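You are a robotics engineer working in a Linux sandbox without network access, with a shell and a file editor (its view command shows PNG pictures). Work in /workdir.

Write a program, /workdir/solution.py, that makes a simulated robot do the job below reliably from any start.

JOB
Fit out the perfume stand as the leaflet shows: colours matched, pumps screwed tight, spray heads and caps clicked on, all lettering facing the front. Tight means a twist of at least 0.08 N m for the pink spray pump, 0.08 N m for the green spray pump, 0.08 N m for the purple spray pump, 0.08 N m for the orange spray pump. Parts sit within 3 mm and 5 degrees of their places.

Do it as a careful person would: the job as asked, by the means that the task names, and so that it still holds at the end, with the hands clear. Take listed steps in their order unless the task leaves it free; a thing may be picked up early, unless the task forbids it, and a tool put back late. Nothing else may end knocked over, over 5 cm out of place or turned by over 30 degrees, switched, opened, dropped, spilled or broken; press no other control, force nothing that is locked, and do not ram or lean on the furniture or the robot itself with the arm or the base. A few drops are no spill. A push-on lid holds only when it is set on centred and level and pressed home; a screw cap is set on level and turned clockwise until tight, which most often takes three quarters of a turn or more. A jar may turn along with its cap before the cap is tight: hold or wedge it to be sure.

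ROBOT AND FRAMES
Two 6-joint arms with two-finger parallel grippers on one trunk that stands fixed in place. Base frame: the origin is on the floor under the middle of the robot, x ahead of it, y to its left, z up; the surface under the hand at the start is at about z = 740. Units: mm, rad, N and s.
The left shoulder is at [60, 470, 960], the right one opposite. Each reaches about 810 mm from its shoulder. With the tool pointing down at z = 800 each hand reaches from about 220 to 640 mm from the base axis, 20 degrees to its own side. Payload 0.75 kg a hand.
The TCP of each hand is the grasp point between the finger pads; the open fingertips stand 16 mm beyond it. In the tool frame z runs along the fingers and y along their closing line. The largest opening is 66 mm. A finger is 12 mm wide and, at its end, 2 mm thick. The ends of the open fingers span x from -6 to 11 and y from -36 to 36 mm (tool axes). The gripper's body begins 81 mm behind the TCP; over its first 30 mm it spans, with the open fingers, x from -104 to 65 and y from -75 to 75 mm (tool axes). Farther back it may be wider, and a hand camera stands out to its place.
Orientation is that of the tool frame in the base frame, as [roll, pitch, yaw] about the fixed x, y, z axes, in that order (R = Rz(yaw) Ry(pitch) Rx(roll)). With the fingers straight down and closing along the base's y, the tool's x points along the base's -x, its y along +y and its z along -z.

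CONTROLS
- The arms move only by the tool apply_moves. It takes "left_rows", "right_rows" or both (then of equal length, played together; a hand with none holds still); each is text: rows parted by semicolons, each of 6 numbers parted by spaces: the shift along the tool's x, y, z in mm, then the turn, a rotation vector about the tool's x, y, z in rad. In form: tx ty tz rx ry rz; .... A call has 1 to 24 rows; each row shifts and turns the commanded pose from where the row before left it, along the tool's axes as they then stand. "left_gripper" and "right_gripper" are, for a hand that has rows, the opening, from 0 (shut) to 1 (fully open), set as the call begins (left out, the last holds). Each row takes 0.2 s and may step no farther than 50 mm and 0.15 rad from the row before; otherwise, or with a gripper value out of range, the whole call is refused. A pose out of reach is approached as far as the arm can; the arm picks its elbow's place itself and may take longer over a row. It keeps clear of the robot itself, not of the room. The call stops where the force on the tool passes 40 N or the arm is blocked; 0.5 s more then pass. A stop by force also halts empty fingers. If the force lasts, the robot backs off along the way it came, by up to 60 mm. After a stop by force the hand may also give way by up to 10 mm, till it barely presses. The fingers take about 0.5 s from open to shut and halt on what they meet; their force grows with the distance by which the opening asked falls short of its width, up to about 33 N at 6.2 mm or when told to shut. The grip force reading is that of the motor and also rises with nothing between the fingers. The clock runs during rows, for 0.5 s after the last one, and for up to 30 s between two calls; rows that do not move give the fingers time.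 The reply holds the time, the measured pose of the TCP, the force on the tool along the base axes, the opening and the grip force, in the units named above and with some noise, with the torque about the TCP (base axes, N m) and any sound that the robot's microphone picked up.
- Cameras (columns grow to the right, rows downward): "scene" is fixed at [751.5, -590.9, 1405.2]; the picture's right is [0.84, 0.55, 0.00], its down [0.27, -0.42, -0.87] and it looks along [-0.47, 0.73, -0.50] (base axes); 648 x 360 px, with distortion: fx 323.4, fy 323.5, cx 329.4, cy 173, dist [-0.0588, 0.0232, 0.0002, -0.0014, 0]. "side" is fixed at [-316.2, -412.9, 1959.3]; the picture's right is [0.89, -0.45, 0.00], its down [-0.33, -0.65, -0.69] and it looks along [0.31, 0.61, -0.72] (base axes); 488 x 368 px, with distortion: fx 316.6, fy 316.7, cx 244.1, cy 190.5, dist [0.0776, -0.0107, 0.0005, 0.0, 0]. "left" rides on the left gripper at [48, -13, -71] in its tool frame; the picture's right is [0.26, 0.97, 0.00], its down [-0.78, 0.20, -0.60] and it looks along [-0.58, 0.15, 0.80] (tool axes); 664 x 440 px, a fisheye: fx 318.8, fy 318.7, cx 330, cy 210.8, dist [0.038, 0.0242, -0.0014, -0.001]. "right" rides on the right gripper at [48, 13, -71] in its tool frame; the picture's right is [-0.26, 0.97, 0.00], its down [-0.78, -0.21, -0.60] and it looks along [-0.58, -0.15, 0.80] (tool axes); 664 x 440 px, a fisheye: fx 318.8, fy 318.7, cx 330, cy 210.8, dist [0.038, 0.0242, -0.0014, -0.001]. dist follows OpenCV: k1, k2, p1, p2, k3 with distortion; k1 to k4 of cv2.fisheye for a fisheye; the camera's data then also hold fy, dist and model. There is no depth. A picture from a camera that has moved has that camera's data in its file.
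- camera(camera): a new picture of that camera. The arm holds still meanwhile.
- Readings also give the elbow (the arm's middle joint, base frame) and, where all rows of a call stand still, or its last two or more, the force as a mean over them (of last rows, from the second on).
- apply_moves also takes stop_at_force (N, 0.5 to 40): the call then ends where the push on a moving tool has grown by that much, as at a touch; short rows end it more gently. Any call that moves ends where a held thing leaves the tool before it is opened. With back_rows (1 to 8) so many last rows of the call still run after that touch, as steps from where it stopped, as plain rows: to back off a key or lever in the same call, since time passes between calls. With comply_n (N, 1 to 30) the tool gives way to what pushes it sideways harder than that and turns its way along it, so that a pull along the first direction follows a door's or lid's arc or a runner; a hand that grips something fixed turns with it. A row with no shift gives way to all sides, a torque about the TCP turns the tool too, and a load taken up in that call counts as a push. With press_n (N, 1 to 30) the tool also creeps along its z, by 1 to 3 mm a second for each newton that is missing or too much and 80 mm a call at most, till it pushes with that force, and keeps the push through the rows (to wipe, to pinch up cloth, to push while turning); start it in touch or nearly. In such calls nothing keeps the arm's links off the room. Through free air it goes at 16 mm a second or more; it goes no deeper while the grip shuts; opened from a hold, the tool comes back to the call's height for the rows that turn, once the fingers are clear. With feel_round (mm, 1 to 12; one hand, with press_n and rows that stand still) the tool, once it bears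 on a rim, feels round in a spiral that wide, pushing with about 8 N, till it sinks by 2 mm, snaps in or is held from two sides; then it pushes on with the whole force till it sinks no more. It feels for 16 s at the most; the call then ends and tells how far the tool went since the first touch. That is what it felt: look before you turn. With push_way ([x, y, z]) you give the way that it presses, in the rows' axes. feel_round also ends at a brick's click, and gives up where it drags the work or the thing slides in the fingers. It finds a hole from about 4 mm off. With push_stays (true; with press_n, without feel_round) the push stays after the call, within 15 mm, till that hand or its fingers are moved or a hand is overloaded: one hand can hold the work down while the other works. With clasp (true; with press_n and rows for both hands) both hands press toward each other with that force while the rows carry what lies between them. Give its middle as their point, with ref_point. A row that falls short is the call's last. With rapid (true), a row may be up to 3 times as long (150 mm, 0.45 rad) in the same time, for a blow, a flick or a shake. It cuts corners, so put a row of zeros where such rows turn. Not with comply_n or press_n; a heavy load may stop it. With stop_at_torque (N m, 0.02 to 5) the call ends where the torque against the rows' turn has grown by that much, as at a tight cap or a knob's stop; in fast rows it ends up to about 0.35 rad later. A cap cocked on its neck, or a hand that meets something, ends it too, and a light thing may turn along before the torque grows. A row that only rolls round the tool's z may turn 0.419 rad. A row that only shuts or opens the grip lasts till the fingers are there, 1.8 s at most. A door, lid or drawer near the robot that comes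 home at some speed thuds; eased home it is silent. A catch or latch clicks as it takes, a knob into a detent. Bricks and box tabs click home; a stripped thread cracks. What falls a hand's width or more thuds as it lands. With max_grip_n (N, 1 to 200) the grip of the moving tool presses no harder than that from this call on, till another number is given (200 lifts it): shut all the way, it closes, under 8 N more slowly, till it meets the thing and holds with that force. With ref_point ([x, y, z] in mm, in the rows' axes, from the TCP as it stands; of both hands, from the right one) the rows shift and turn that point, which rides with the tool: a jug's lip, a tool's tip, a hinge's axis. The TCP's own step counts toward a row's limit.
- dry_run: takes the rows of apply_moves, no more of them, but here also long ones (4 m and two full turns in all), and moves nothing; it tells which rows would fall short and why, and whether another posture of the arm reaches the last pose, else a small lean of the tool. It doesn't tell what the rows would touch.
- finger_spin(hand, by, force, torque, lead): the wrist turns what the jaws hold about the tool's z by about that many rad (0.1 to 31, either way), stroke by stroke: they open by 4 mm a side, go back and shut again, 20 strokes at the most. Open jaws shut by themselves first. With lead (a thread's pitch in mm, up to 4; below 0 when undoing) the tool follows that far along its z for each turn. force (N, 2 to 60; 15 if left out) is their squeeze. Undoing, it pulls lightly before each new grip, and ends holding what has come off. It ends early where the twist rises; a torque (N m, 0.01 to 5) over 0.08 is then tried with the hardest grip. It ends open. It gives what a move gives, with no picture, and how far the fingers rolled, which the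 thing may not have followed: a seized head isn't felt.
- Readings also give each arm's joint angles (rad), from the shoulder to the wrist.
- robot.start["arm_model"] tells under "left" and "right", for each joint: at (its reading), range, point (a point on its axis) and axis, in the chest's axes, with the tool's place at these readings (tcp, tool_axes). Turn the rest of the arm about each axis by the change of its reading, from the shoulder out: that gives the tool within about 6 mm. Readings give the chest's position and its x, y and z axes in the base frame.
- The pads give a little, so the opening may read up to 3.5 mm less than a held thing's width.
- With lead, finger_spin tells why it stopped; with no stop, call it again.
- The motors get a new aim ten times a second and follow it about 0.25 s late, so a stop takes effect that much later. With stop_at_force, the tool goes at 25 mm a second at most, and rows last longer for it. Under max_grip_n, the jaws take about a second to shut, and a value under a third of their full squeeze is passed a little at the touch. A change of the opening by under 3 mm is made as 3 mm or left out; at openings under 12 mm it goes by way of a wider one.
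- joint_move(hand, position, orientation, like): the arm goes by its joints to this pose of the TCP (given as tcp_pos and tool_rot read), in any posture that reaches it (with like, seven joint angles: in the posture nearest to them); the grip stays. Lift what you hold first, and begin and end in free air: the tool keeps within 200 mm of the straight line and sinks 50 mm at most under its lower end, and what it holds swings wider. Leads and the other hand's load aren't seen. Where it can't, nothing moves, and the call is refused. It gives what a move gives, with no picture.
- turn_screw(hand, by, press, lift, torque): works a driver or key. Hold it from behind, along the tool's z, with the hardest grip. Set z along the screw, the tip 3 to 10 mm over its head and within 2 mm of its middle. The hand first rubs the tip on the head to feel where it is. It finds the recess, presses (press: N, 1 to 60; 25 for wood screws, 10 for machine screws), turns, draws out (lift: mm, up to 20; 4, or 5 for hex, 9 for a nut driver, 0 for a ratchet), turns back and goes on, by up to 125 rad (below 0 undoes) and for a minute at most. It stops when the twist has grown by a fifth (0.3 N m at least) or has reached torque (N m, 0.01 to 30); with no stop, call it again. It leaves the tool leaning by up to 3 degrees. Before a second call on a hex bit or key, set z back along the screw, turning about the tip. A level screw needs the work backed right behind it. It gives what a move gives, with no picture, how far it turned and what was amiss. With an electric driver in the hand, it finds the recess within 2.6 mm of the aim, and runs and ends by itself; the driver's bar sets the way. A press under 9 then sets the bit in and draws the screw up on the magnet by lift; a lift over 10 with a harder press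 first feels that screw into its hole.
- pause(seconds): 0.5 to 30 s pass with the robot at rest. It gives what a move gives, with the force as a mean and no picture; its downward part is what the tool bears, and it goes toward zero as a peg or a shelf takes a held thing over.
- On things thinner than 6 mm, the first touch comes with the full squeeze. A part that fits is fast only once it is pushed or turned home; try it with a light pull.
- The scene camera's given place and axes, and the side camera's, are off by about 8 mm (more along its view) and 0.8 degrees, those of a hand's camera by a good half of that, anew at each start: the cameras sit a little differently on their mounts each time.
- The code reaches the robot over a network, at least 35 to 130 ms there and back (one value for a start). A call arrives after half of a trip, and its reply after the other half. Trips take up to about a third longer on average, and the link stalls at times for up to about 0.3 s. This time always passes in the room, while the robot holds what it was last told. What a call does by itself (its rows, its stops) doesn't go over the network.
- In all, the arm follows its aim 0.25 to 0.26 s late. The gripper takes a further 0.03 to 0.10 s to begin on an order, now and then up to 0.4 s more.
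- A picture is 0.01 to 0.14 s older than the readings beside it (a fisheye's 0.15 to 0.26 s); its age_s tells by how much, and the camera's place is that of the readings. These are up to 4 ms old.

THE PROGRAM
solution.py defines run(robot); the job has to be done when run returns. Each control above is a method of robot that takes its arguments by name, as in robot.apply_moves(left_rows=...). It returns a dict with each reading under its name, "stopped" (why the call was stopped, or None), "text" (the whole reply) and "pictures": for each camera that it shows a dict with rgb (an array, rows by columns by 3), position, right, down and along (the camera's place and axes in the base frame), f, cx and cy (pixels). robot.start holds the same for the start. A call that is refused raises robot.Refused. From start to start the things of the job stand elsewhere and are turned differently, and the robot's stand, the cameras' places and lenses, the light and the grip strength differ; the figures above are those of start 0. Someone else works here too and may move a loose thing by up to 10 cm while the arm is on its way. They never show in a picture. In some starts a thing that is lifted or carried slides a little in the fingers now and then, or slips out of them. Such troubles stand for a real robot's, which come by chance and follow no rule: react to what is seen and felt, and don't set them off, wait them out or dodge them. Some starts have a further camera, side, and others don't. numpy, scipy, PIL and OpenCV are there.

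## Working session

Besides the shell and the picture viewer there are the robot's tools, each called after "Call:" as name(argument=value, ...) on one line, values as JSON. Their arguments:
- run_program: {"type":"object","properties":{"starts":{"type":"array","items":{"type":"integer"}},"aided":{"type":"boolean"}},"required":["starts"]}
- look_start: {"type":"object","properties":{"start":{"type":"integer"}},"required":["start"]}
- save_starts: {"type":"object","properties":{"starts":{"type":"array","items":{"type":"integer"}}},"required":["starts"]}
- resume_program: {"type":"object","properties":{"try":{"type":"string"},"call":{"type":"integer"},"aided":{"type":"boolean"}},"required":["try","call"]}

Start 0 reads:
time: 0.0
left_tcp_pos: [360.6, 211.2, 985.9]
left_tool_rot: [3.135, -0.009, 3.141]
left_contact_force: [-0.9, 0.0, -0.7]
left_wrist_torque: [0.01, 0.05, -0.04]
left_opening: 66.1
left_gripper_force: 0.1
left_joint angles: [0.71, 0.155, 0.0, 1.621, 0.002, 1.377, 0.709]
left_elbow: [140.1, 401.2, 1247.0]
right_tcp_pos: [340.9, -94.7, 1009.2]
right_tool_rot: [-3.129, -0.009, -3.14]
right_contact_force: [-0.4, 0.0, -0.1]
right_wrist_torque: [0.0, -0.02, 0.02]
right_opening: 66.1
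right_gripper_force: 0.1
right_joint angles: [0.929, 0.4, 0.0, 1.185, 0.0, 1.571, 0.925]
right_elbow: [163.0, -333.0, 1212.9]
chest position: [-0.1, -0.3, 960.1]
chest axes: [[1.0, 0.0, 0.0], [0.0, 1.0, 0.0], [0.0, 0.0, 1.0]]
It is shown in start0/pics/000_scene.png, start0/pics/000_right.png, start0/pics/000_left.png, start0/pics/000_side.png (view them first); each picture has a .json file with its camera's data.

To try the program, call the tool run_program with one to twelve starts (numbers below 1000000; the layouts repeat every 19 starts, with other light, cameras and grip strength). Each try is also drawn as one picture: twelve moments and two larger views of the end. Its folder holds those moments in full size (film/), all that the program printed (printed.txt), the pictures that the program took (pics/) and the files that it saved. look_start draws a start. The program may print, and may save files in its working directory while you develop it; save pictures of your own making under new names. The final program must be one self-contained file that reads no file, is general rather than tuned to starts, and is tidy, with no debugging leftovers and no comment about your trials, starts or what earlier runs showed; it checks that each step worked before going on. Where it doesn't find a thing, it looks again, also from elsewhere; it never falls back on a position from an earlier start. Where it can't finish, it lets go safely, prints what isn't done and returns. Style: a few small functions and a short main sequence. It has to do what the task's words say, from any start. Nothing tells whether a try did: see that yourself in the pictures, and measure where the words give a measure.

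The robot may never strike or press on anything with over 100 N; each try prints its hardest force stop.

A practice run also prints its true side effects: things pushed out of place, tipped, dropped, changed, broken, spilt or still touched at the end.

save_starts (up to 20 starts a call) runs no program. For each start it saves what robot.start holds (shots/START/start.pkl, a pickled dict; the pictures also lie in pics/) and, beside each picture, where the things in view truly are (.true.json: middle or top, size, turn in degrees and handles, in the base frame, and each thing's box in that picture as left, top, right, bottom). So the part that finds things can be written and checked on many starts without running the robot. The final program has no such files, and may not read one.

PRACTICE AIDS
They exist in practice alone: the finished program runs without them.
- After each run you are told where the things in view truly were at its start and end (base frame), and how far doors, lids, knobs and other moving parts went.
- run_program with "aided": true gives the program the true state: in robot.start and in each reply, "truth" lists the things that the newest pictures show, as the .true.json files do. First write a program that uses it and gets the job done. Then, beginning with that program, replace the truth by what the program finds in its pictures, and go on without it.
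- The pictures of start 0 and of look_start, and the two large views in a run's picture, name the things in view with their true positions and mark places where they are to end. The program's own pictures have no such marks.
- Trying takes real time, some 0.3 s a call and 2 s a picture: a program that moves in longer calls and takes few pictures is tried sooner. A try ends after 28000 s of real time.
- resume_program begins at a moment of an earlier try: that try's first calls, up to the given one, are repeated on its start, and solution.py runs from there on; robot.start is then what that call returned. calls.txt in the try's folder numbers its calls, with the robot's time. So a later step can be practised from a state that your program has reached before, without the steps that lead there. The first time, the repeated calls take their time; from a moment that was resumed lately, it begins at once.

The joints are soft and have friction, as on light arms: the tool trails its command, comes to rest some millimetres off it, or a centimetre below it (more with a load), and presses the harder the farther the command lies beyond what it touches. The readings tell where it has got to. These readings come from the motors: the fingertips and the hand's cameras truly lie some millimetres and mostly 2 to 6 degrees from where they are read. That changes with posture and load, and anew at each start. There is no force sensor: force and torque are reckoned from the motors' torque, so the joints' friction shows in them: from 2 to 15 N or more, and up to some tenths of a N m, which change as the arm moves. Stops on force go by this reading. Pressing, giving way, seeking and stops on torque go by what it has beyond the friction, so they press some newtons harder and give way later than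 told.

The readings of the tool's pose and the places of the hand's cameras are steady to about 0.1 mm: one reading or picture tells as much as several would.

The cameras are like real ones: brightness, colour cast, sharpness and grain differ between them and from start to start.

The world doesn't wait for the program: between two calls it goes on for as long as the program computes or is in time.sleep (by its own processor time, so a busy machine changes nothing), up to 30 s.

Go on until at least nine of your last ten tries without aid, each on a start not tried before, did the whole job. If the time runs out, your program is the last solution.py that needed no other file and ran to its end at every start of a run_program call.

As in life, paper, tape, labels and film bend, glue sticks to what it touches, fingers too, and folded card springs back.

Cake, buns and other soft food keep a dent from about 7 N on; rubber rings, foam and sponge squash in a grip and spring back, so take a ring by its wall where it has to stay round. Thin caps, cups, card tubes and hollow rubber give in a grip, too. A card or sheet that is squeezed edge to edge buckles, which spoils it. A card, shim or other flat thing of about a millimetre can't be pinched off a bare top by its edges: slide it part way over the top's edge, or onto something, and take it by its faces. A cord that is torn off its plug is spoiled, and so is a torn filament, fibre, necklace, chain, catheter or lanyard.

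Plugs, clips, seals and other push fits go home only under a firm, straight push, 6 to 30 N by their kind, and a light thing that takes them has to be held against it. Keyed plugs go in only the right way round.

```bash
cd /workdir; ls -laR . | head -50; cat start0/pics/*.json | head -150; nproc; free -g; python3 -V; pip list 2>/dev/null
```

```text
.:
total 16
drwxr-xr-x  4 agent agent 4096 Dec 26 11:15 .
drwxr-xr-x 22 root  root  4096 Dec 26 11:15 ..
drwxr-xr-x  2 agent agent 4096 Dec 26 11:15 pics
drwxr-xr-x  3 agent agent 4096 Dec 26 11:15 start0

./pics:
total 8
drwxr-xr-x 2 agent agent 4096 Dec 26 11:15 .
drwxr-xr-x 4 agent agent 4096 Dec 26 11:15 ..

./start0:
total 12
drwxr-xr-x 3 agent agent 4096 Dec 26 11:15 .
drwxr-xr-x 4 agent agent 4096 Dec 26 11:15 ..
drwxr-xr-x 2 agent agent 4096 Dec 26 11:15 pics

./start0/pics:
total 1544
drwxr-xr-x 2 agent agent   4096 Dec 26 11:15 .
drwxr-xr-x 3 agent agent   4096 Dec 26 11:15 ..
-rw-r--r-- 1 agent agent    270 Jan  1  1970 000_left.json
-rw-r--r-- 1 agent agent 465684 Jan  1  1970 000_left.png
-rw-r--r-- 1 agent agent    273 Jan  1  1970 000_right.json
-rw-r--r-- 1 agent agent 466656 Jan  1  1970 000_right.png
-rw-r--r-- 1 agent agent    274 Jan  1  1970 000_scene.json
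-rw-r--r-- 1 agent agent 346770 Jan  1  1970 000_scene.png
-rw-r--r-- 1 agent agent    269 Jan  1  1970 000_side.json
-rw-r--r-- 1 agent agent 273598 Jan  1  1970 000_side.png
{"position": [312.5, 197.1, 1057.9], "right": [-0.2539, 0.9672, 0.0104], "down": [0.7818, 0.199, 0.5909], "along": [0.5695, 0.1582, -0.8067], "f": 318.8, "cx": 330.0, "cy": 210.8, "fy": 318.7, "dist": [0.038, 0.0242, -0.0014, -0.001], "model": "fisheye", "age_s": 0.199}{"position": [294.7, -81.6, 1080.5], "right": [0.2554, 0.9668, -0.0122], "down": [0.7806, -0.1987, 0.5926], "along": [0.5705, -0.1608, -0.8054], "f": 318.8, "cx": 330.0, "cy": 210.8, "fy": 318.7, "dist": [0.038, 0.0242, -0.0014, -0.001], "model": "fisheye", "age_s": 0.214}{"position": [751.5, -590.9, 1405.2], "right": [0.8379, 0.5458, 0.0], "down": [0.2725, -0.4183, -0.8665], "along": [-0.4729, 0.726, -0.4992], "f": 323.4, "cx": 329.4, "cy": 173.0, "fy": 323.5, "dist": [-0.0588, 0.0232, 0.0002, -0.0014, 0], "model": "radial", "age_s": 0.086}{"position": [-316.2, -412.9, 1959.3], "right": [0.8908, -0.4543, 0.0], "down": [-0.329, -0.645, -0.6897], "along": [0.3134, 0.6144, -0.7241], "f": 316.6, "cx": 244.1, "cy": 190.5, "fy": 316.7, "dist": [0.0776, -0.0107, 0.0005, 0.0, 0], "model": "radial", "age_s": 0.1}2
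               total        used        free      shared  buff/cache   available
Mem:               3           0           3           0           0           3
Swap:              0           0           0
Python 3.13.15
```

View /workdir/start0/pics/000_scene.png

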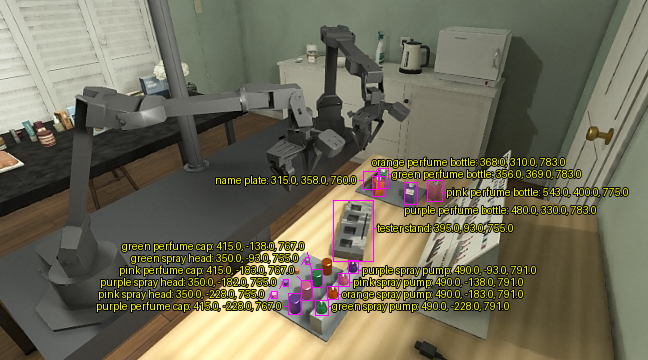

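View /workdir/start0/pics/000_right.png

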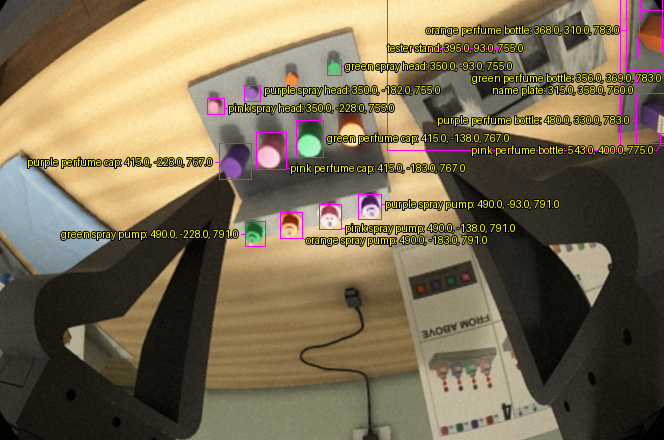

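View /workdir/start0/pics/000_left.png

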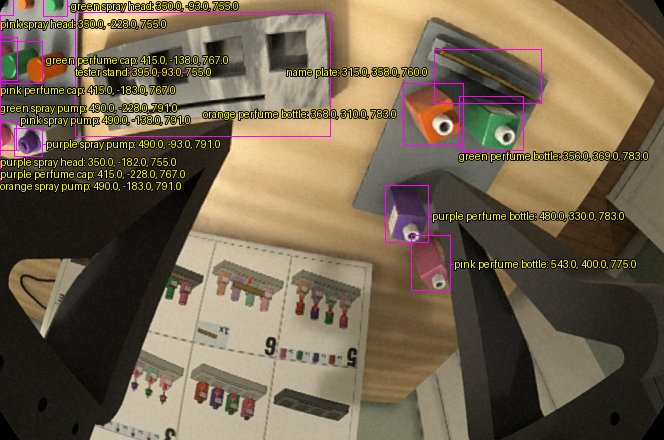

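View /workdir/start0/pics/000_side.png

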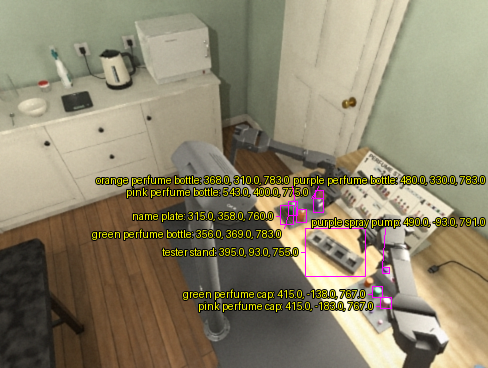

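Call:
save_starts(starts=[0,1,2,3,4,5,6,7,8,9,10,11,12,13,14,15,16,17,18])

```text
shots/0: start.pkl, pics/000_scene.true.json, pics/000_right.true.json, pics/000_left.true.json, pics/000_side.true.json
shots/1: start.pkl, pics/000_scene.true.json, pics/000_right.true.json, pics/000_left.true.json, pics/000_side.true.json
shots/2: start.pkl, pics/000_scene.true.json, pics/000_right.true.json, pics/000_left.true.json, pics/000_side.true.json
shots/3: start.pkl, pics/000_scene.true.json, pics/000_right.true.json, pics/000_left.true.json, pics/000_side.true.json
shots/4: start.pkl, pics/000_scene.true.json, pics/000_right.true.json, pics/000_left.true.json, pics/000_side.true.json
shots/5: start.pkl, pics/000_scene.true.json, pics/000_right.true.json, pics/000_left.true.json, pics/000_side.true.json
shots/6: start.pkl, pics/000_scene.true.json, pics/000_right.true.json, pics/000_left.true.json, pics/000_side.true.json
shots/7: start.pkl, pics/000_scene.true.json, pics/000_right.true.json, pics/000_left.true.json, pics/000_side.true.json
shots/8: start.pkl, pics/000_scene.true.json, pics/000_right.true.json, pics/000_left.true.json, pics/000_side.true.json
shots/9: start.pkl, pics/000_scene.true.json, pics/000_right.true.json, pics/000_left.true.json, pics/000_side.true.json
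shots/10: start.pkl, pics/000_scene.true.json, pics/000_right.true.json, pics/000_left.true.json, pics/000_side.true.json
shots/11: start.pkl, pics/000_scene.true.json, pics/000_right.true.json, pics/000_left.true.json, pics/000_side.true.json
shots/12: start.pkl, pics/000_scene.true.json, pics/000_right.true.json, pics/000_left.true.json, pics/000_side.true.json
shots/13: start.pkl, pics/000_scene.true.json, pics/000_right.true.json, pics/000_left.true.json, pics/000_side.true.json
shots/14: start.pkl, pics/000_scene.true.json, pics/000_right.true.json, pics/000_left.true.json, pics/000_side.true.json
shots/15: start.pkl, pics/000_scene.true.json, pics/000_right.true.json, pics/000_left.true.json, pics/000_side.true.json
shots/16: start.pkl, pics/000_scene.true.json, pics/000_right.true.json, pics/000_left.true.json, pics/000_side.true.json
shots/17: start.pkl, pics/000_scene.true.json, pics/000_right.true.json, pics/000_left.true.json, pics/000_side.true.json
shots/18: start.pkl, pics/000_scene.true.json, pics/000_right.true.json, pics/000_left.true.json, pics/000_side.true.json
```

```bash
cd /workdir; ls shots/0 shots/0/pics; cat shots/0/pics/000_scene.true.json; echo; cat shots/0/pics/000_right.true.json; python3 -c "
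import pickle
d=pickle.load(open('shots/0/start.pkl','rb'))
for k,v in d.items():
    if k!='pictures': print(k,':',v)
for k,v in d['pictures'].items(): print(k,{a:(b if a!='rgb' else b.shape) for a,b in v.items()})
import cv2,scipy,numpy,PIL
print(cv2.__version__,scipy.__version__,numpy.__version__,PIL.__version__)
"
```

```text
shots/0:
pics
start.pkl

shots/0/pics:
000_left.json
000_left.png
000_left.true.json
000_right.json
000_right.png
000_right.true.json
000_scene.json
000_scene.png
000_scene.true.json
000_side.json
000_side.png
000_side.true.json
{"time_s": 0.0, "things": [{"name": "tester stand", "centre": [395.0, 93.0, 755.0], "size": [240.0, 85.0, 30.0], "yaw": 110.0, "tilt": 0, "foot_top_z": [740.0, 770.0], "box": [333, 200, 373, 261]}, {"name": "pink perfume bottle", "centre": [543.0, 400.0, 775.0], "size": [32.0, 32.0, 70.0], "yaw": -121.0, "tilt": 0, "foot_top_z": [740.0, 810.0], "box": [427, 180, 442, 201]}, {"name": "green perfume bottle", "centre": [356.0, 369.0, 783.0], "size": [32.0, 32.0, 70.0], "yaw": -77.0, "tilt": 0, "foot_top_z": [748.0, 818.0], "box": [378, 168, 388, 188]}, {"name": "purple perfume bottle", "centre": [480.0, 330.0, 783.0], "size": [32.0, 32.0, 70.0], "yaw": 9.0, "tilt": 0, "foot_top_z": [748.0, 818.0], "box": [404, 182, 417, 204]}, {"name": "orange perfume bottle", "centre": [368.0, 310.0, 783.0], "size": [32.0, 32.0, 70.0], "yaw": -134.0, "tilt": 0, "foot_top_z": [748.0, 818.0], "box": [372, 176, 385, 196]}, {"name": "name plate", "centre": [315.0, 358.0, 760.0], "size": [120.0, 3.0, 22.0], "yaw": -91.0, "tilt": 0, "foot_top_z": [749.0, 771.0], "box": [363, 171, 379, 189]}, {"name": "pink spray pump", "centre": [490.0, -138.0, 791.0], "size": [25.0, 25.0, 75.0], "yaw": -90.0, "tilt": 0, "foot_top_z": [754.0, 829.0], "box": [338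, 273, 349, 286]}, {"name": "pink spray head", "centre": [350.0, -228.0, 755.0], "size": [13.0, 12.0, 14.0], "yaw": -90.0, "tilt": 0, "foot_top_z": [748.0, 762.0], "box": [271, 291, 277, 298]}, {"name": "pink perfume cap", "centre": [415.0, -183.0, 767.0], "size": [27.0, 26.0, 39.0], "yaw": -90.0, "tilt": 0, "foot_top_z": [748.0, 787.0], "box": [301, 280, 312, 300]}, {"name": "green spray pump", "centre": [490.0, -228.0, 791.0], "size": [25.0, 25.0, 75.0], "yaw": -90.0, "tilt": 0, "foot_top_z": [754.0, 829.0], "box": [315, 300, 328, 315]}, {"name": "green spray head", "centre": [350.0, -93.0, 755.0], "size": [13.0, 12.0, 14.0], "yaw": -90.0, "tilt": 0, "foot_top_z": [748.0, 762.0], "box": [305, 257, 309, 264]}, {"name": "green perfume cap", "centre": [415.0, -138.0, 767.0], "size": [27.0, 26.0, 39.0], "yaw": -90.0, "tilt": 0, "foot_top_z": [748.0, 787.0], "box": [311, 269, 322, 287]}, {"name": "purple spray pump", "centre": [490.0, -93.0, 791.0], "size": [25.0, 25.0, 75.0], "yaw": -90.0, "tilt": 0, "foot_top_z": [754.0, 829.0], "box": [348, 260, 358, 273]}, {"name": "purple spray head", "centre": [350.0, -182.0, 755.0], "size": [13.0, 12.0, 14.0], "yaw": -90.0, "tilt": 0, "foot_top_z": [748.0, 762.0], "box": [283, 279, 288, 286]}, {"name": "purple perfume cap", "centre": [415.0, -228.0, 767.0], "size": [27.0, 26.0, 39.0], "yaw": -90.0, "tilt": 0, "foot_top_z": [748.0, 787.0], "box": [288, 293, 301, 314]}, {"name": "orange spray pump", "centre": [490.0, -183.0, 791.0], "size": [25.0, 25.0, 75.0], "yaw": -90.0, "tilt": 0, "foot_top_z": [754.0, 829.0], "box": [327, 286, 338, 299]}]}
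{"time_s": 0.0, "things": [{"name": "tester stand", "centre": [395.0, 93.0, 755.0], "size": [240.0, 85.0, 30.0], "yaw": 110.0, "tilt": 0, "foot_top_z": [740.0, 770.0], "box": [387, -49, 620, 150]}, {"name": "pink perfume bottle", "centre": [543.0, 400.0, 775.0], "size": [32.0, 32.0, 70.0], "yaw": -121.0, "tilt": 0, "foot_top_z": [740.0, 810.0], "box": [660, 133, 685, 145]}, {"name": "green perfume bottle", "centre": [356.0, 369.0, 783.0], "size": [32.0, 32.0, 70.0], "yaw": -77.0, "tilt": 0, "foot_top_z": [748.0, 818.0], "box": [662, -6, 700, 43]}, {"name": "purple perfume bottle", "centre": [480.0, 330.0, 783.0], "size": [32.0, 32.0, 70.0], "yaw": 9.0, "tilt": 0, "foot_top_z": [748.0, 818.0], "box": [636, 93, 690, 143]}, {"name": "orange perfume bottle", "centre": [368.0, 310.0, 783.0], "size": [32.0, 32.0, 70.0], "yaw": -134.0, "tilt": 0, "foot_top_z": [748.0, 818.0], "box": [626, -5, 704, 70]}, {"name": "name plate", "centre": [315.0, 358.0, 760.0], "size": [120.0, 3.0, 22.0], "yaw": -91.0, "tilt": 0, "foot_top_z": [749.0, 771.0], "box": [640, -33, 691, 10]}, {"name": "pink spray pump", "centre": [490.0, -138.0, 791.0], "size": [25.0, 25.0, 75.0], "yaw": -90.0, "tilt": 0, "foot_top_z": [754.0, 829.0], "box": [319, 204, 341, 229]}, {"name": "pink spray head", "centre": [350.0, -228.0, 755.0], "size": [13.0, 12.0, 14.0], "yaw": -90.0, "tilt": 0, "foot_top_z": [748.0, 762.0], "box": [207, 98, 224, 114]}, {"name": "pink perfume cap", "centre": [415.0, -183.0, 767.0], "size": [27.0, 26.0, 39.0], "yaw": -90.0, "tilt": 0, "foot_top_z": [748.0, 787.0], "box": [256, 132, 286, 169]}, {"name": "green spray pump", "centre": [490.0, -228.0, 791.0], "size": [25.0, 25.0, 75.0], "yaw": -90.0, "tilt": 0, "foot_top_z": [754.0, 829.0], "box": [245, 221, 265, 246]}, {"name": "green spray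 head", "centre": [350.0, -93.0, 755.0], "size": [13.0, 12.0, 14.0], "yaw": -90.0, "tilt": 0, "foot_top_z": [748.0, 762.0], "box": [327, 59, 341, 75]}, {"name": "green perfume cap", "centre": [415.0, -138.0, 767.0], "size": [27.0, 26.0, 39.0], "yaw": -90.0, "tilt": 0, "foot_top_z": [748.0, 787.0], "box": [296, 120, 323, 157]}, {"name": "purple spray pump", "centre": [490.0, -93.0, 791.0], "size": [25.0, 25.0, 75.0], "yaw": -90.0, "tilt": 0, "foot_top_z": [754.0, 829.0], "box": [358, 194, 381, 219]}, {"name": "purple spray head", "centre": [350.0, -182.0, 755.0], "size": [13.0, 12.0, 14.0], "yaw": -90.0, "tilt": 0, "foot_top_z": [748.0, 762.0], "box": [244, 85, 260, 101]}, {"name": "purple perfume cap", "centre": [415.0, -228.0, 767.0], "size": [27.0, 26.0, 39.0], "yaw": -90.0, "tilt": 0, "foot_top_z": [748.0, 787.0], "box": [219, 143, 251, 179]}, {"name": "orange spray pump", "centre": [490.0, -183.0, 791.0], "size": [25.0, 25.0, 75.0], "yaw": -90.0, "tilt": 0, "foot_top_z": [754.0, 829.0], "box": [280, 212, 302, 238]}]}stopped : None
text : time: 0.0
left_tcp_pos: [360.6, 211.2, 985.9]
left_tool_rot: [3.135, -0.009, 3.141]
left_contact_force: [-0.9, 0.0, -0.7]
left_wrist_torque: [0.01, 0.05, -0.04]
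left_opening: 66.1
left_gripper_force: 0.1
left_joint angles: [0.71, 0.155, 0.0, 1.621, 0.002, 1.377, 0.709]
left_elbow: [140.1, 401.2, 1247.0]
right_tcp_pos: [340.9, -94.7, 1009.2]
right_tool_rot: [-3.129, -0.009, -3.14]
right_contact_force: [-0.4, 0.0, -0.1]
right_wrist_torque: [0.0, -0.02, 0.02]
right_opening: 66.1
right_gripper_force: 0.1
right_joint angles: [0.929, 0.4, 0.0, 1.185, 0.0, 1.571, 0.925]
right_elbow: [163.0, -333.0, 1212.9]
chest position: [-0.1, -0.3, 960.1]
chest axes: [[1.0, 0.0, 0.0], [0.0, 1.0, 0.0], [0.0, 0.0, 1.0]]
time : 0.0
left_tcp_pos : [360.6, 211.2, 985.9]
left_tool_rot : [3.135, -0.009, 3.141]
left_contact_force : [-0.9, 0.0, -0.7]
left_wrist_torque : [0.01, 0.05, -0.04]
left_opening : 66.1
left_gripper_force : 0.1
left_joint angles : [0.71, 0.155, 0.0, 1.621, 0.002, 1.377, 0.709]
left_elbow : [140.1, 401.2, 1247.0]
right_tcp_pos : [340.9, -94.7, 1009.2]
right_tool_rot : [-3.129, -0.009, -3.14]
right_contact_force : [-0.4, 0.0, -0.1]
right_wrist_torque : [0.0, -0.02, 0.02]
right_opening : 66.1
right_gripper_force : 0.1
right_joint angles : [0.929, 0.4, 0.0, 1.185, 0.0, 1.571, 0.925]
right_elbow : [163.0, -333.0, 1212.9]
chest position : [-0.1, -0.3, 960.1]
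chest axes : [[1.0, 0.0, 0.0], [0.0, 1.0, 0.0], [0.0, 0.0, 1.0]]
arm_model : {'left': {'at': [0.71035, 0.15586, 0.0, 1.62054, 0.00122, 1.37741, 0.7086], 'range': [[-3.05433, 3.05433], [-1.81514, 1.22173], [0.0, 0.0], [0.03491, 3.10669], [-3.05433, 3.05433], [-1.8326, 2.19911], [-3.05433, 3.05433]], 'point': [[60.0, 470.0, -48.0], [60.0, 470.0, 0.0], [60.0, 470.0, 0.0], [139.9, 401.3, 287.1], [288.3, 273.6, 246.3], [362.5, 209.7, 225.9], [361.5, 210.5, 121.1]], 'axis': [[0.0, 0.0, -1.0], [0.6521, 0.7581, 0.0], [0.0, 0.0, 0.0], [0.6521, 0.7581, 0.0], [-0.7421, 0.6384, 0.2042], [0.652, 0.7583, -0.0012], [0.0101, -0.0071, 0.9999]], 'slides': [False, False, False, False, False, False, False], 'tcp': [360.6, 211.2, 26.1], 'tool_axes': [[-1.0, 0.0008, 0.0093], [0.0009, 1.0, 0.0071], [-0.0093, 0.0071, -0.9999]]}, 'right': {'at': [0.92799, 0.4002, 0.0, 1.18438, 0.00017, 1.57132, 0.92572], 'range': [[-3.05433, 3.05433], [-1.81514, 1.22173], [0.0, 0.0], [0.03491, 3.10669], [-3.05433, 3.05433], [-1.8326, 2.19911], [-3.05433, 3.05433]], 'point': [[60.0, -470.0, -48.1], [60.0, -470.0, 0.0], [60.0, -470.0, 0.0], [162.9, -332.5, 253.1], [282.8, -172.5, 250.3], [342.7, -92.4, 248.9], [341.8, -93.6, 144.2]], 'axis': [[0.0, 0.0, 1.0], [-0.8005, 0.5994, 0.0], [0.0, 0.0, 0.0], [-0.8005, 0.5994, 0.0], [0.5993, 0.8004, -0.0139], [-0.8005, 0.5994, 0.0002], [-0.0089, -0.0115, -0.9999]], 'slides': [False, False, False, False, False, False, False], 'tcp': [341.0, -94.7, 49.2], 'tool_axes': [[-1.0, -0.0015, 0.0081], [-0.0016, 0.9999, -0.0115], [-0.0081, -0.0115, -0.9999]]}}
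scene {'position': array([ 751.5, -590.9, 1405.2]), 'right': array([0.8379, 0.5458, 0.    ]), 'down': array([ 0.2725, -0.4183, -0.8665]), 'along': array([-0.4729,  0.726 , -0.4992]), 'f': 323.4, 'cx': 329.4, 'cy': 173.0, 'fy': 323.5, 'dist': array([-0.0588,  0.0232,  0.0002, -0.0014,  0.    ]), 'model': 'radial', 'age_s': 0.086, 'rgb': (360, 648, 3)}
right {'position': array([ 294.7,  -81.6, 1080.5]), 'right': array([ 0.2554,  0.9668, -0.0122]), 'down': array([ 0.7806, -0.1987,  0.5926]), 'along': array([ 0.5705, -0.1608, -0.8054]), 'f': 318.8, 'cx': 330.0, 'cy': 210.8, 'fy': 318.7, 'dist': array([ 0.038 ,  0.0242, -0.0014, -0.001 ]), 'model': 'fisheye', 'age_s': 0.214, 'rgb': (440, 664, 3)}
left {'position': array([ 312.5,  197.1, 1057.9]), 'right': array([-0.2539,  0.9672,  0.0104]), 'down': array([0.7818, 0.199 , 0.5909]), 'along': array([ 0.5695,  0.1582, -0.8067]), 'f': 318.8, 'cx': 330.0, 'cy': 210.8, 'fy': 318.7, 'dist': array([ 0.038 ,  0.0242, -0.0014, -0.001 ]), 'model': 'fisheye', 'age_s': 0.199, 'rgb': (440, 664, 3)}
side {'position': array([-316.2, -412.9, 1959.3]), 'right': array([ 0.8908, -0.4543,  0.    ]), 'down': array([-0.329 , -0.645 , -0.6897]), 'along': array([ 0.3134,  0.6144, -0.7241]), 'f': 316.6, 'cx': 244.1, 'cy': 190.5, 'fy': 316.7, 'dist': array([ 0.0776, -0.0107,  0.0005,  0.    ,  0.    ]), 'model': 'radial', 'age_s': 0.1, 'rgb': (368, 488, 3)}
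4.12.0 1.16.1 2.3.5 12.3.0
```

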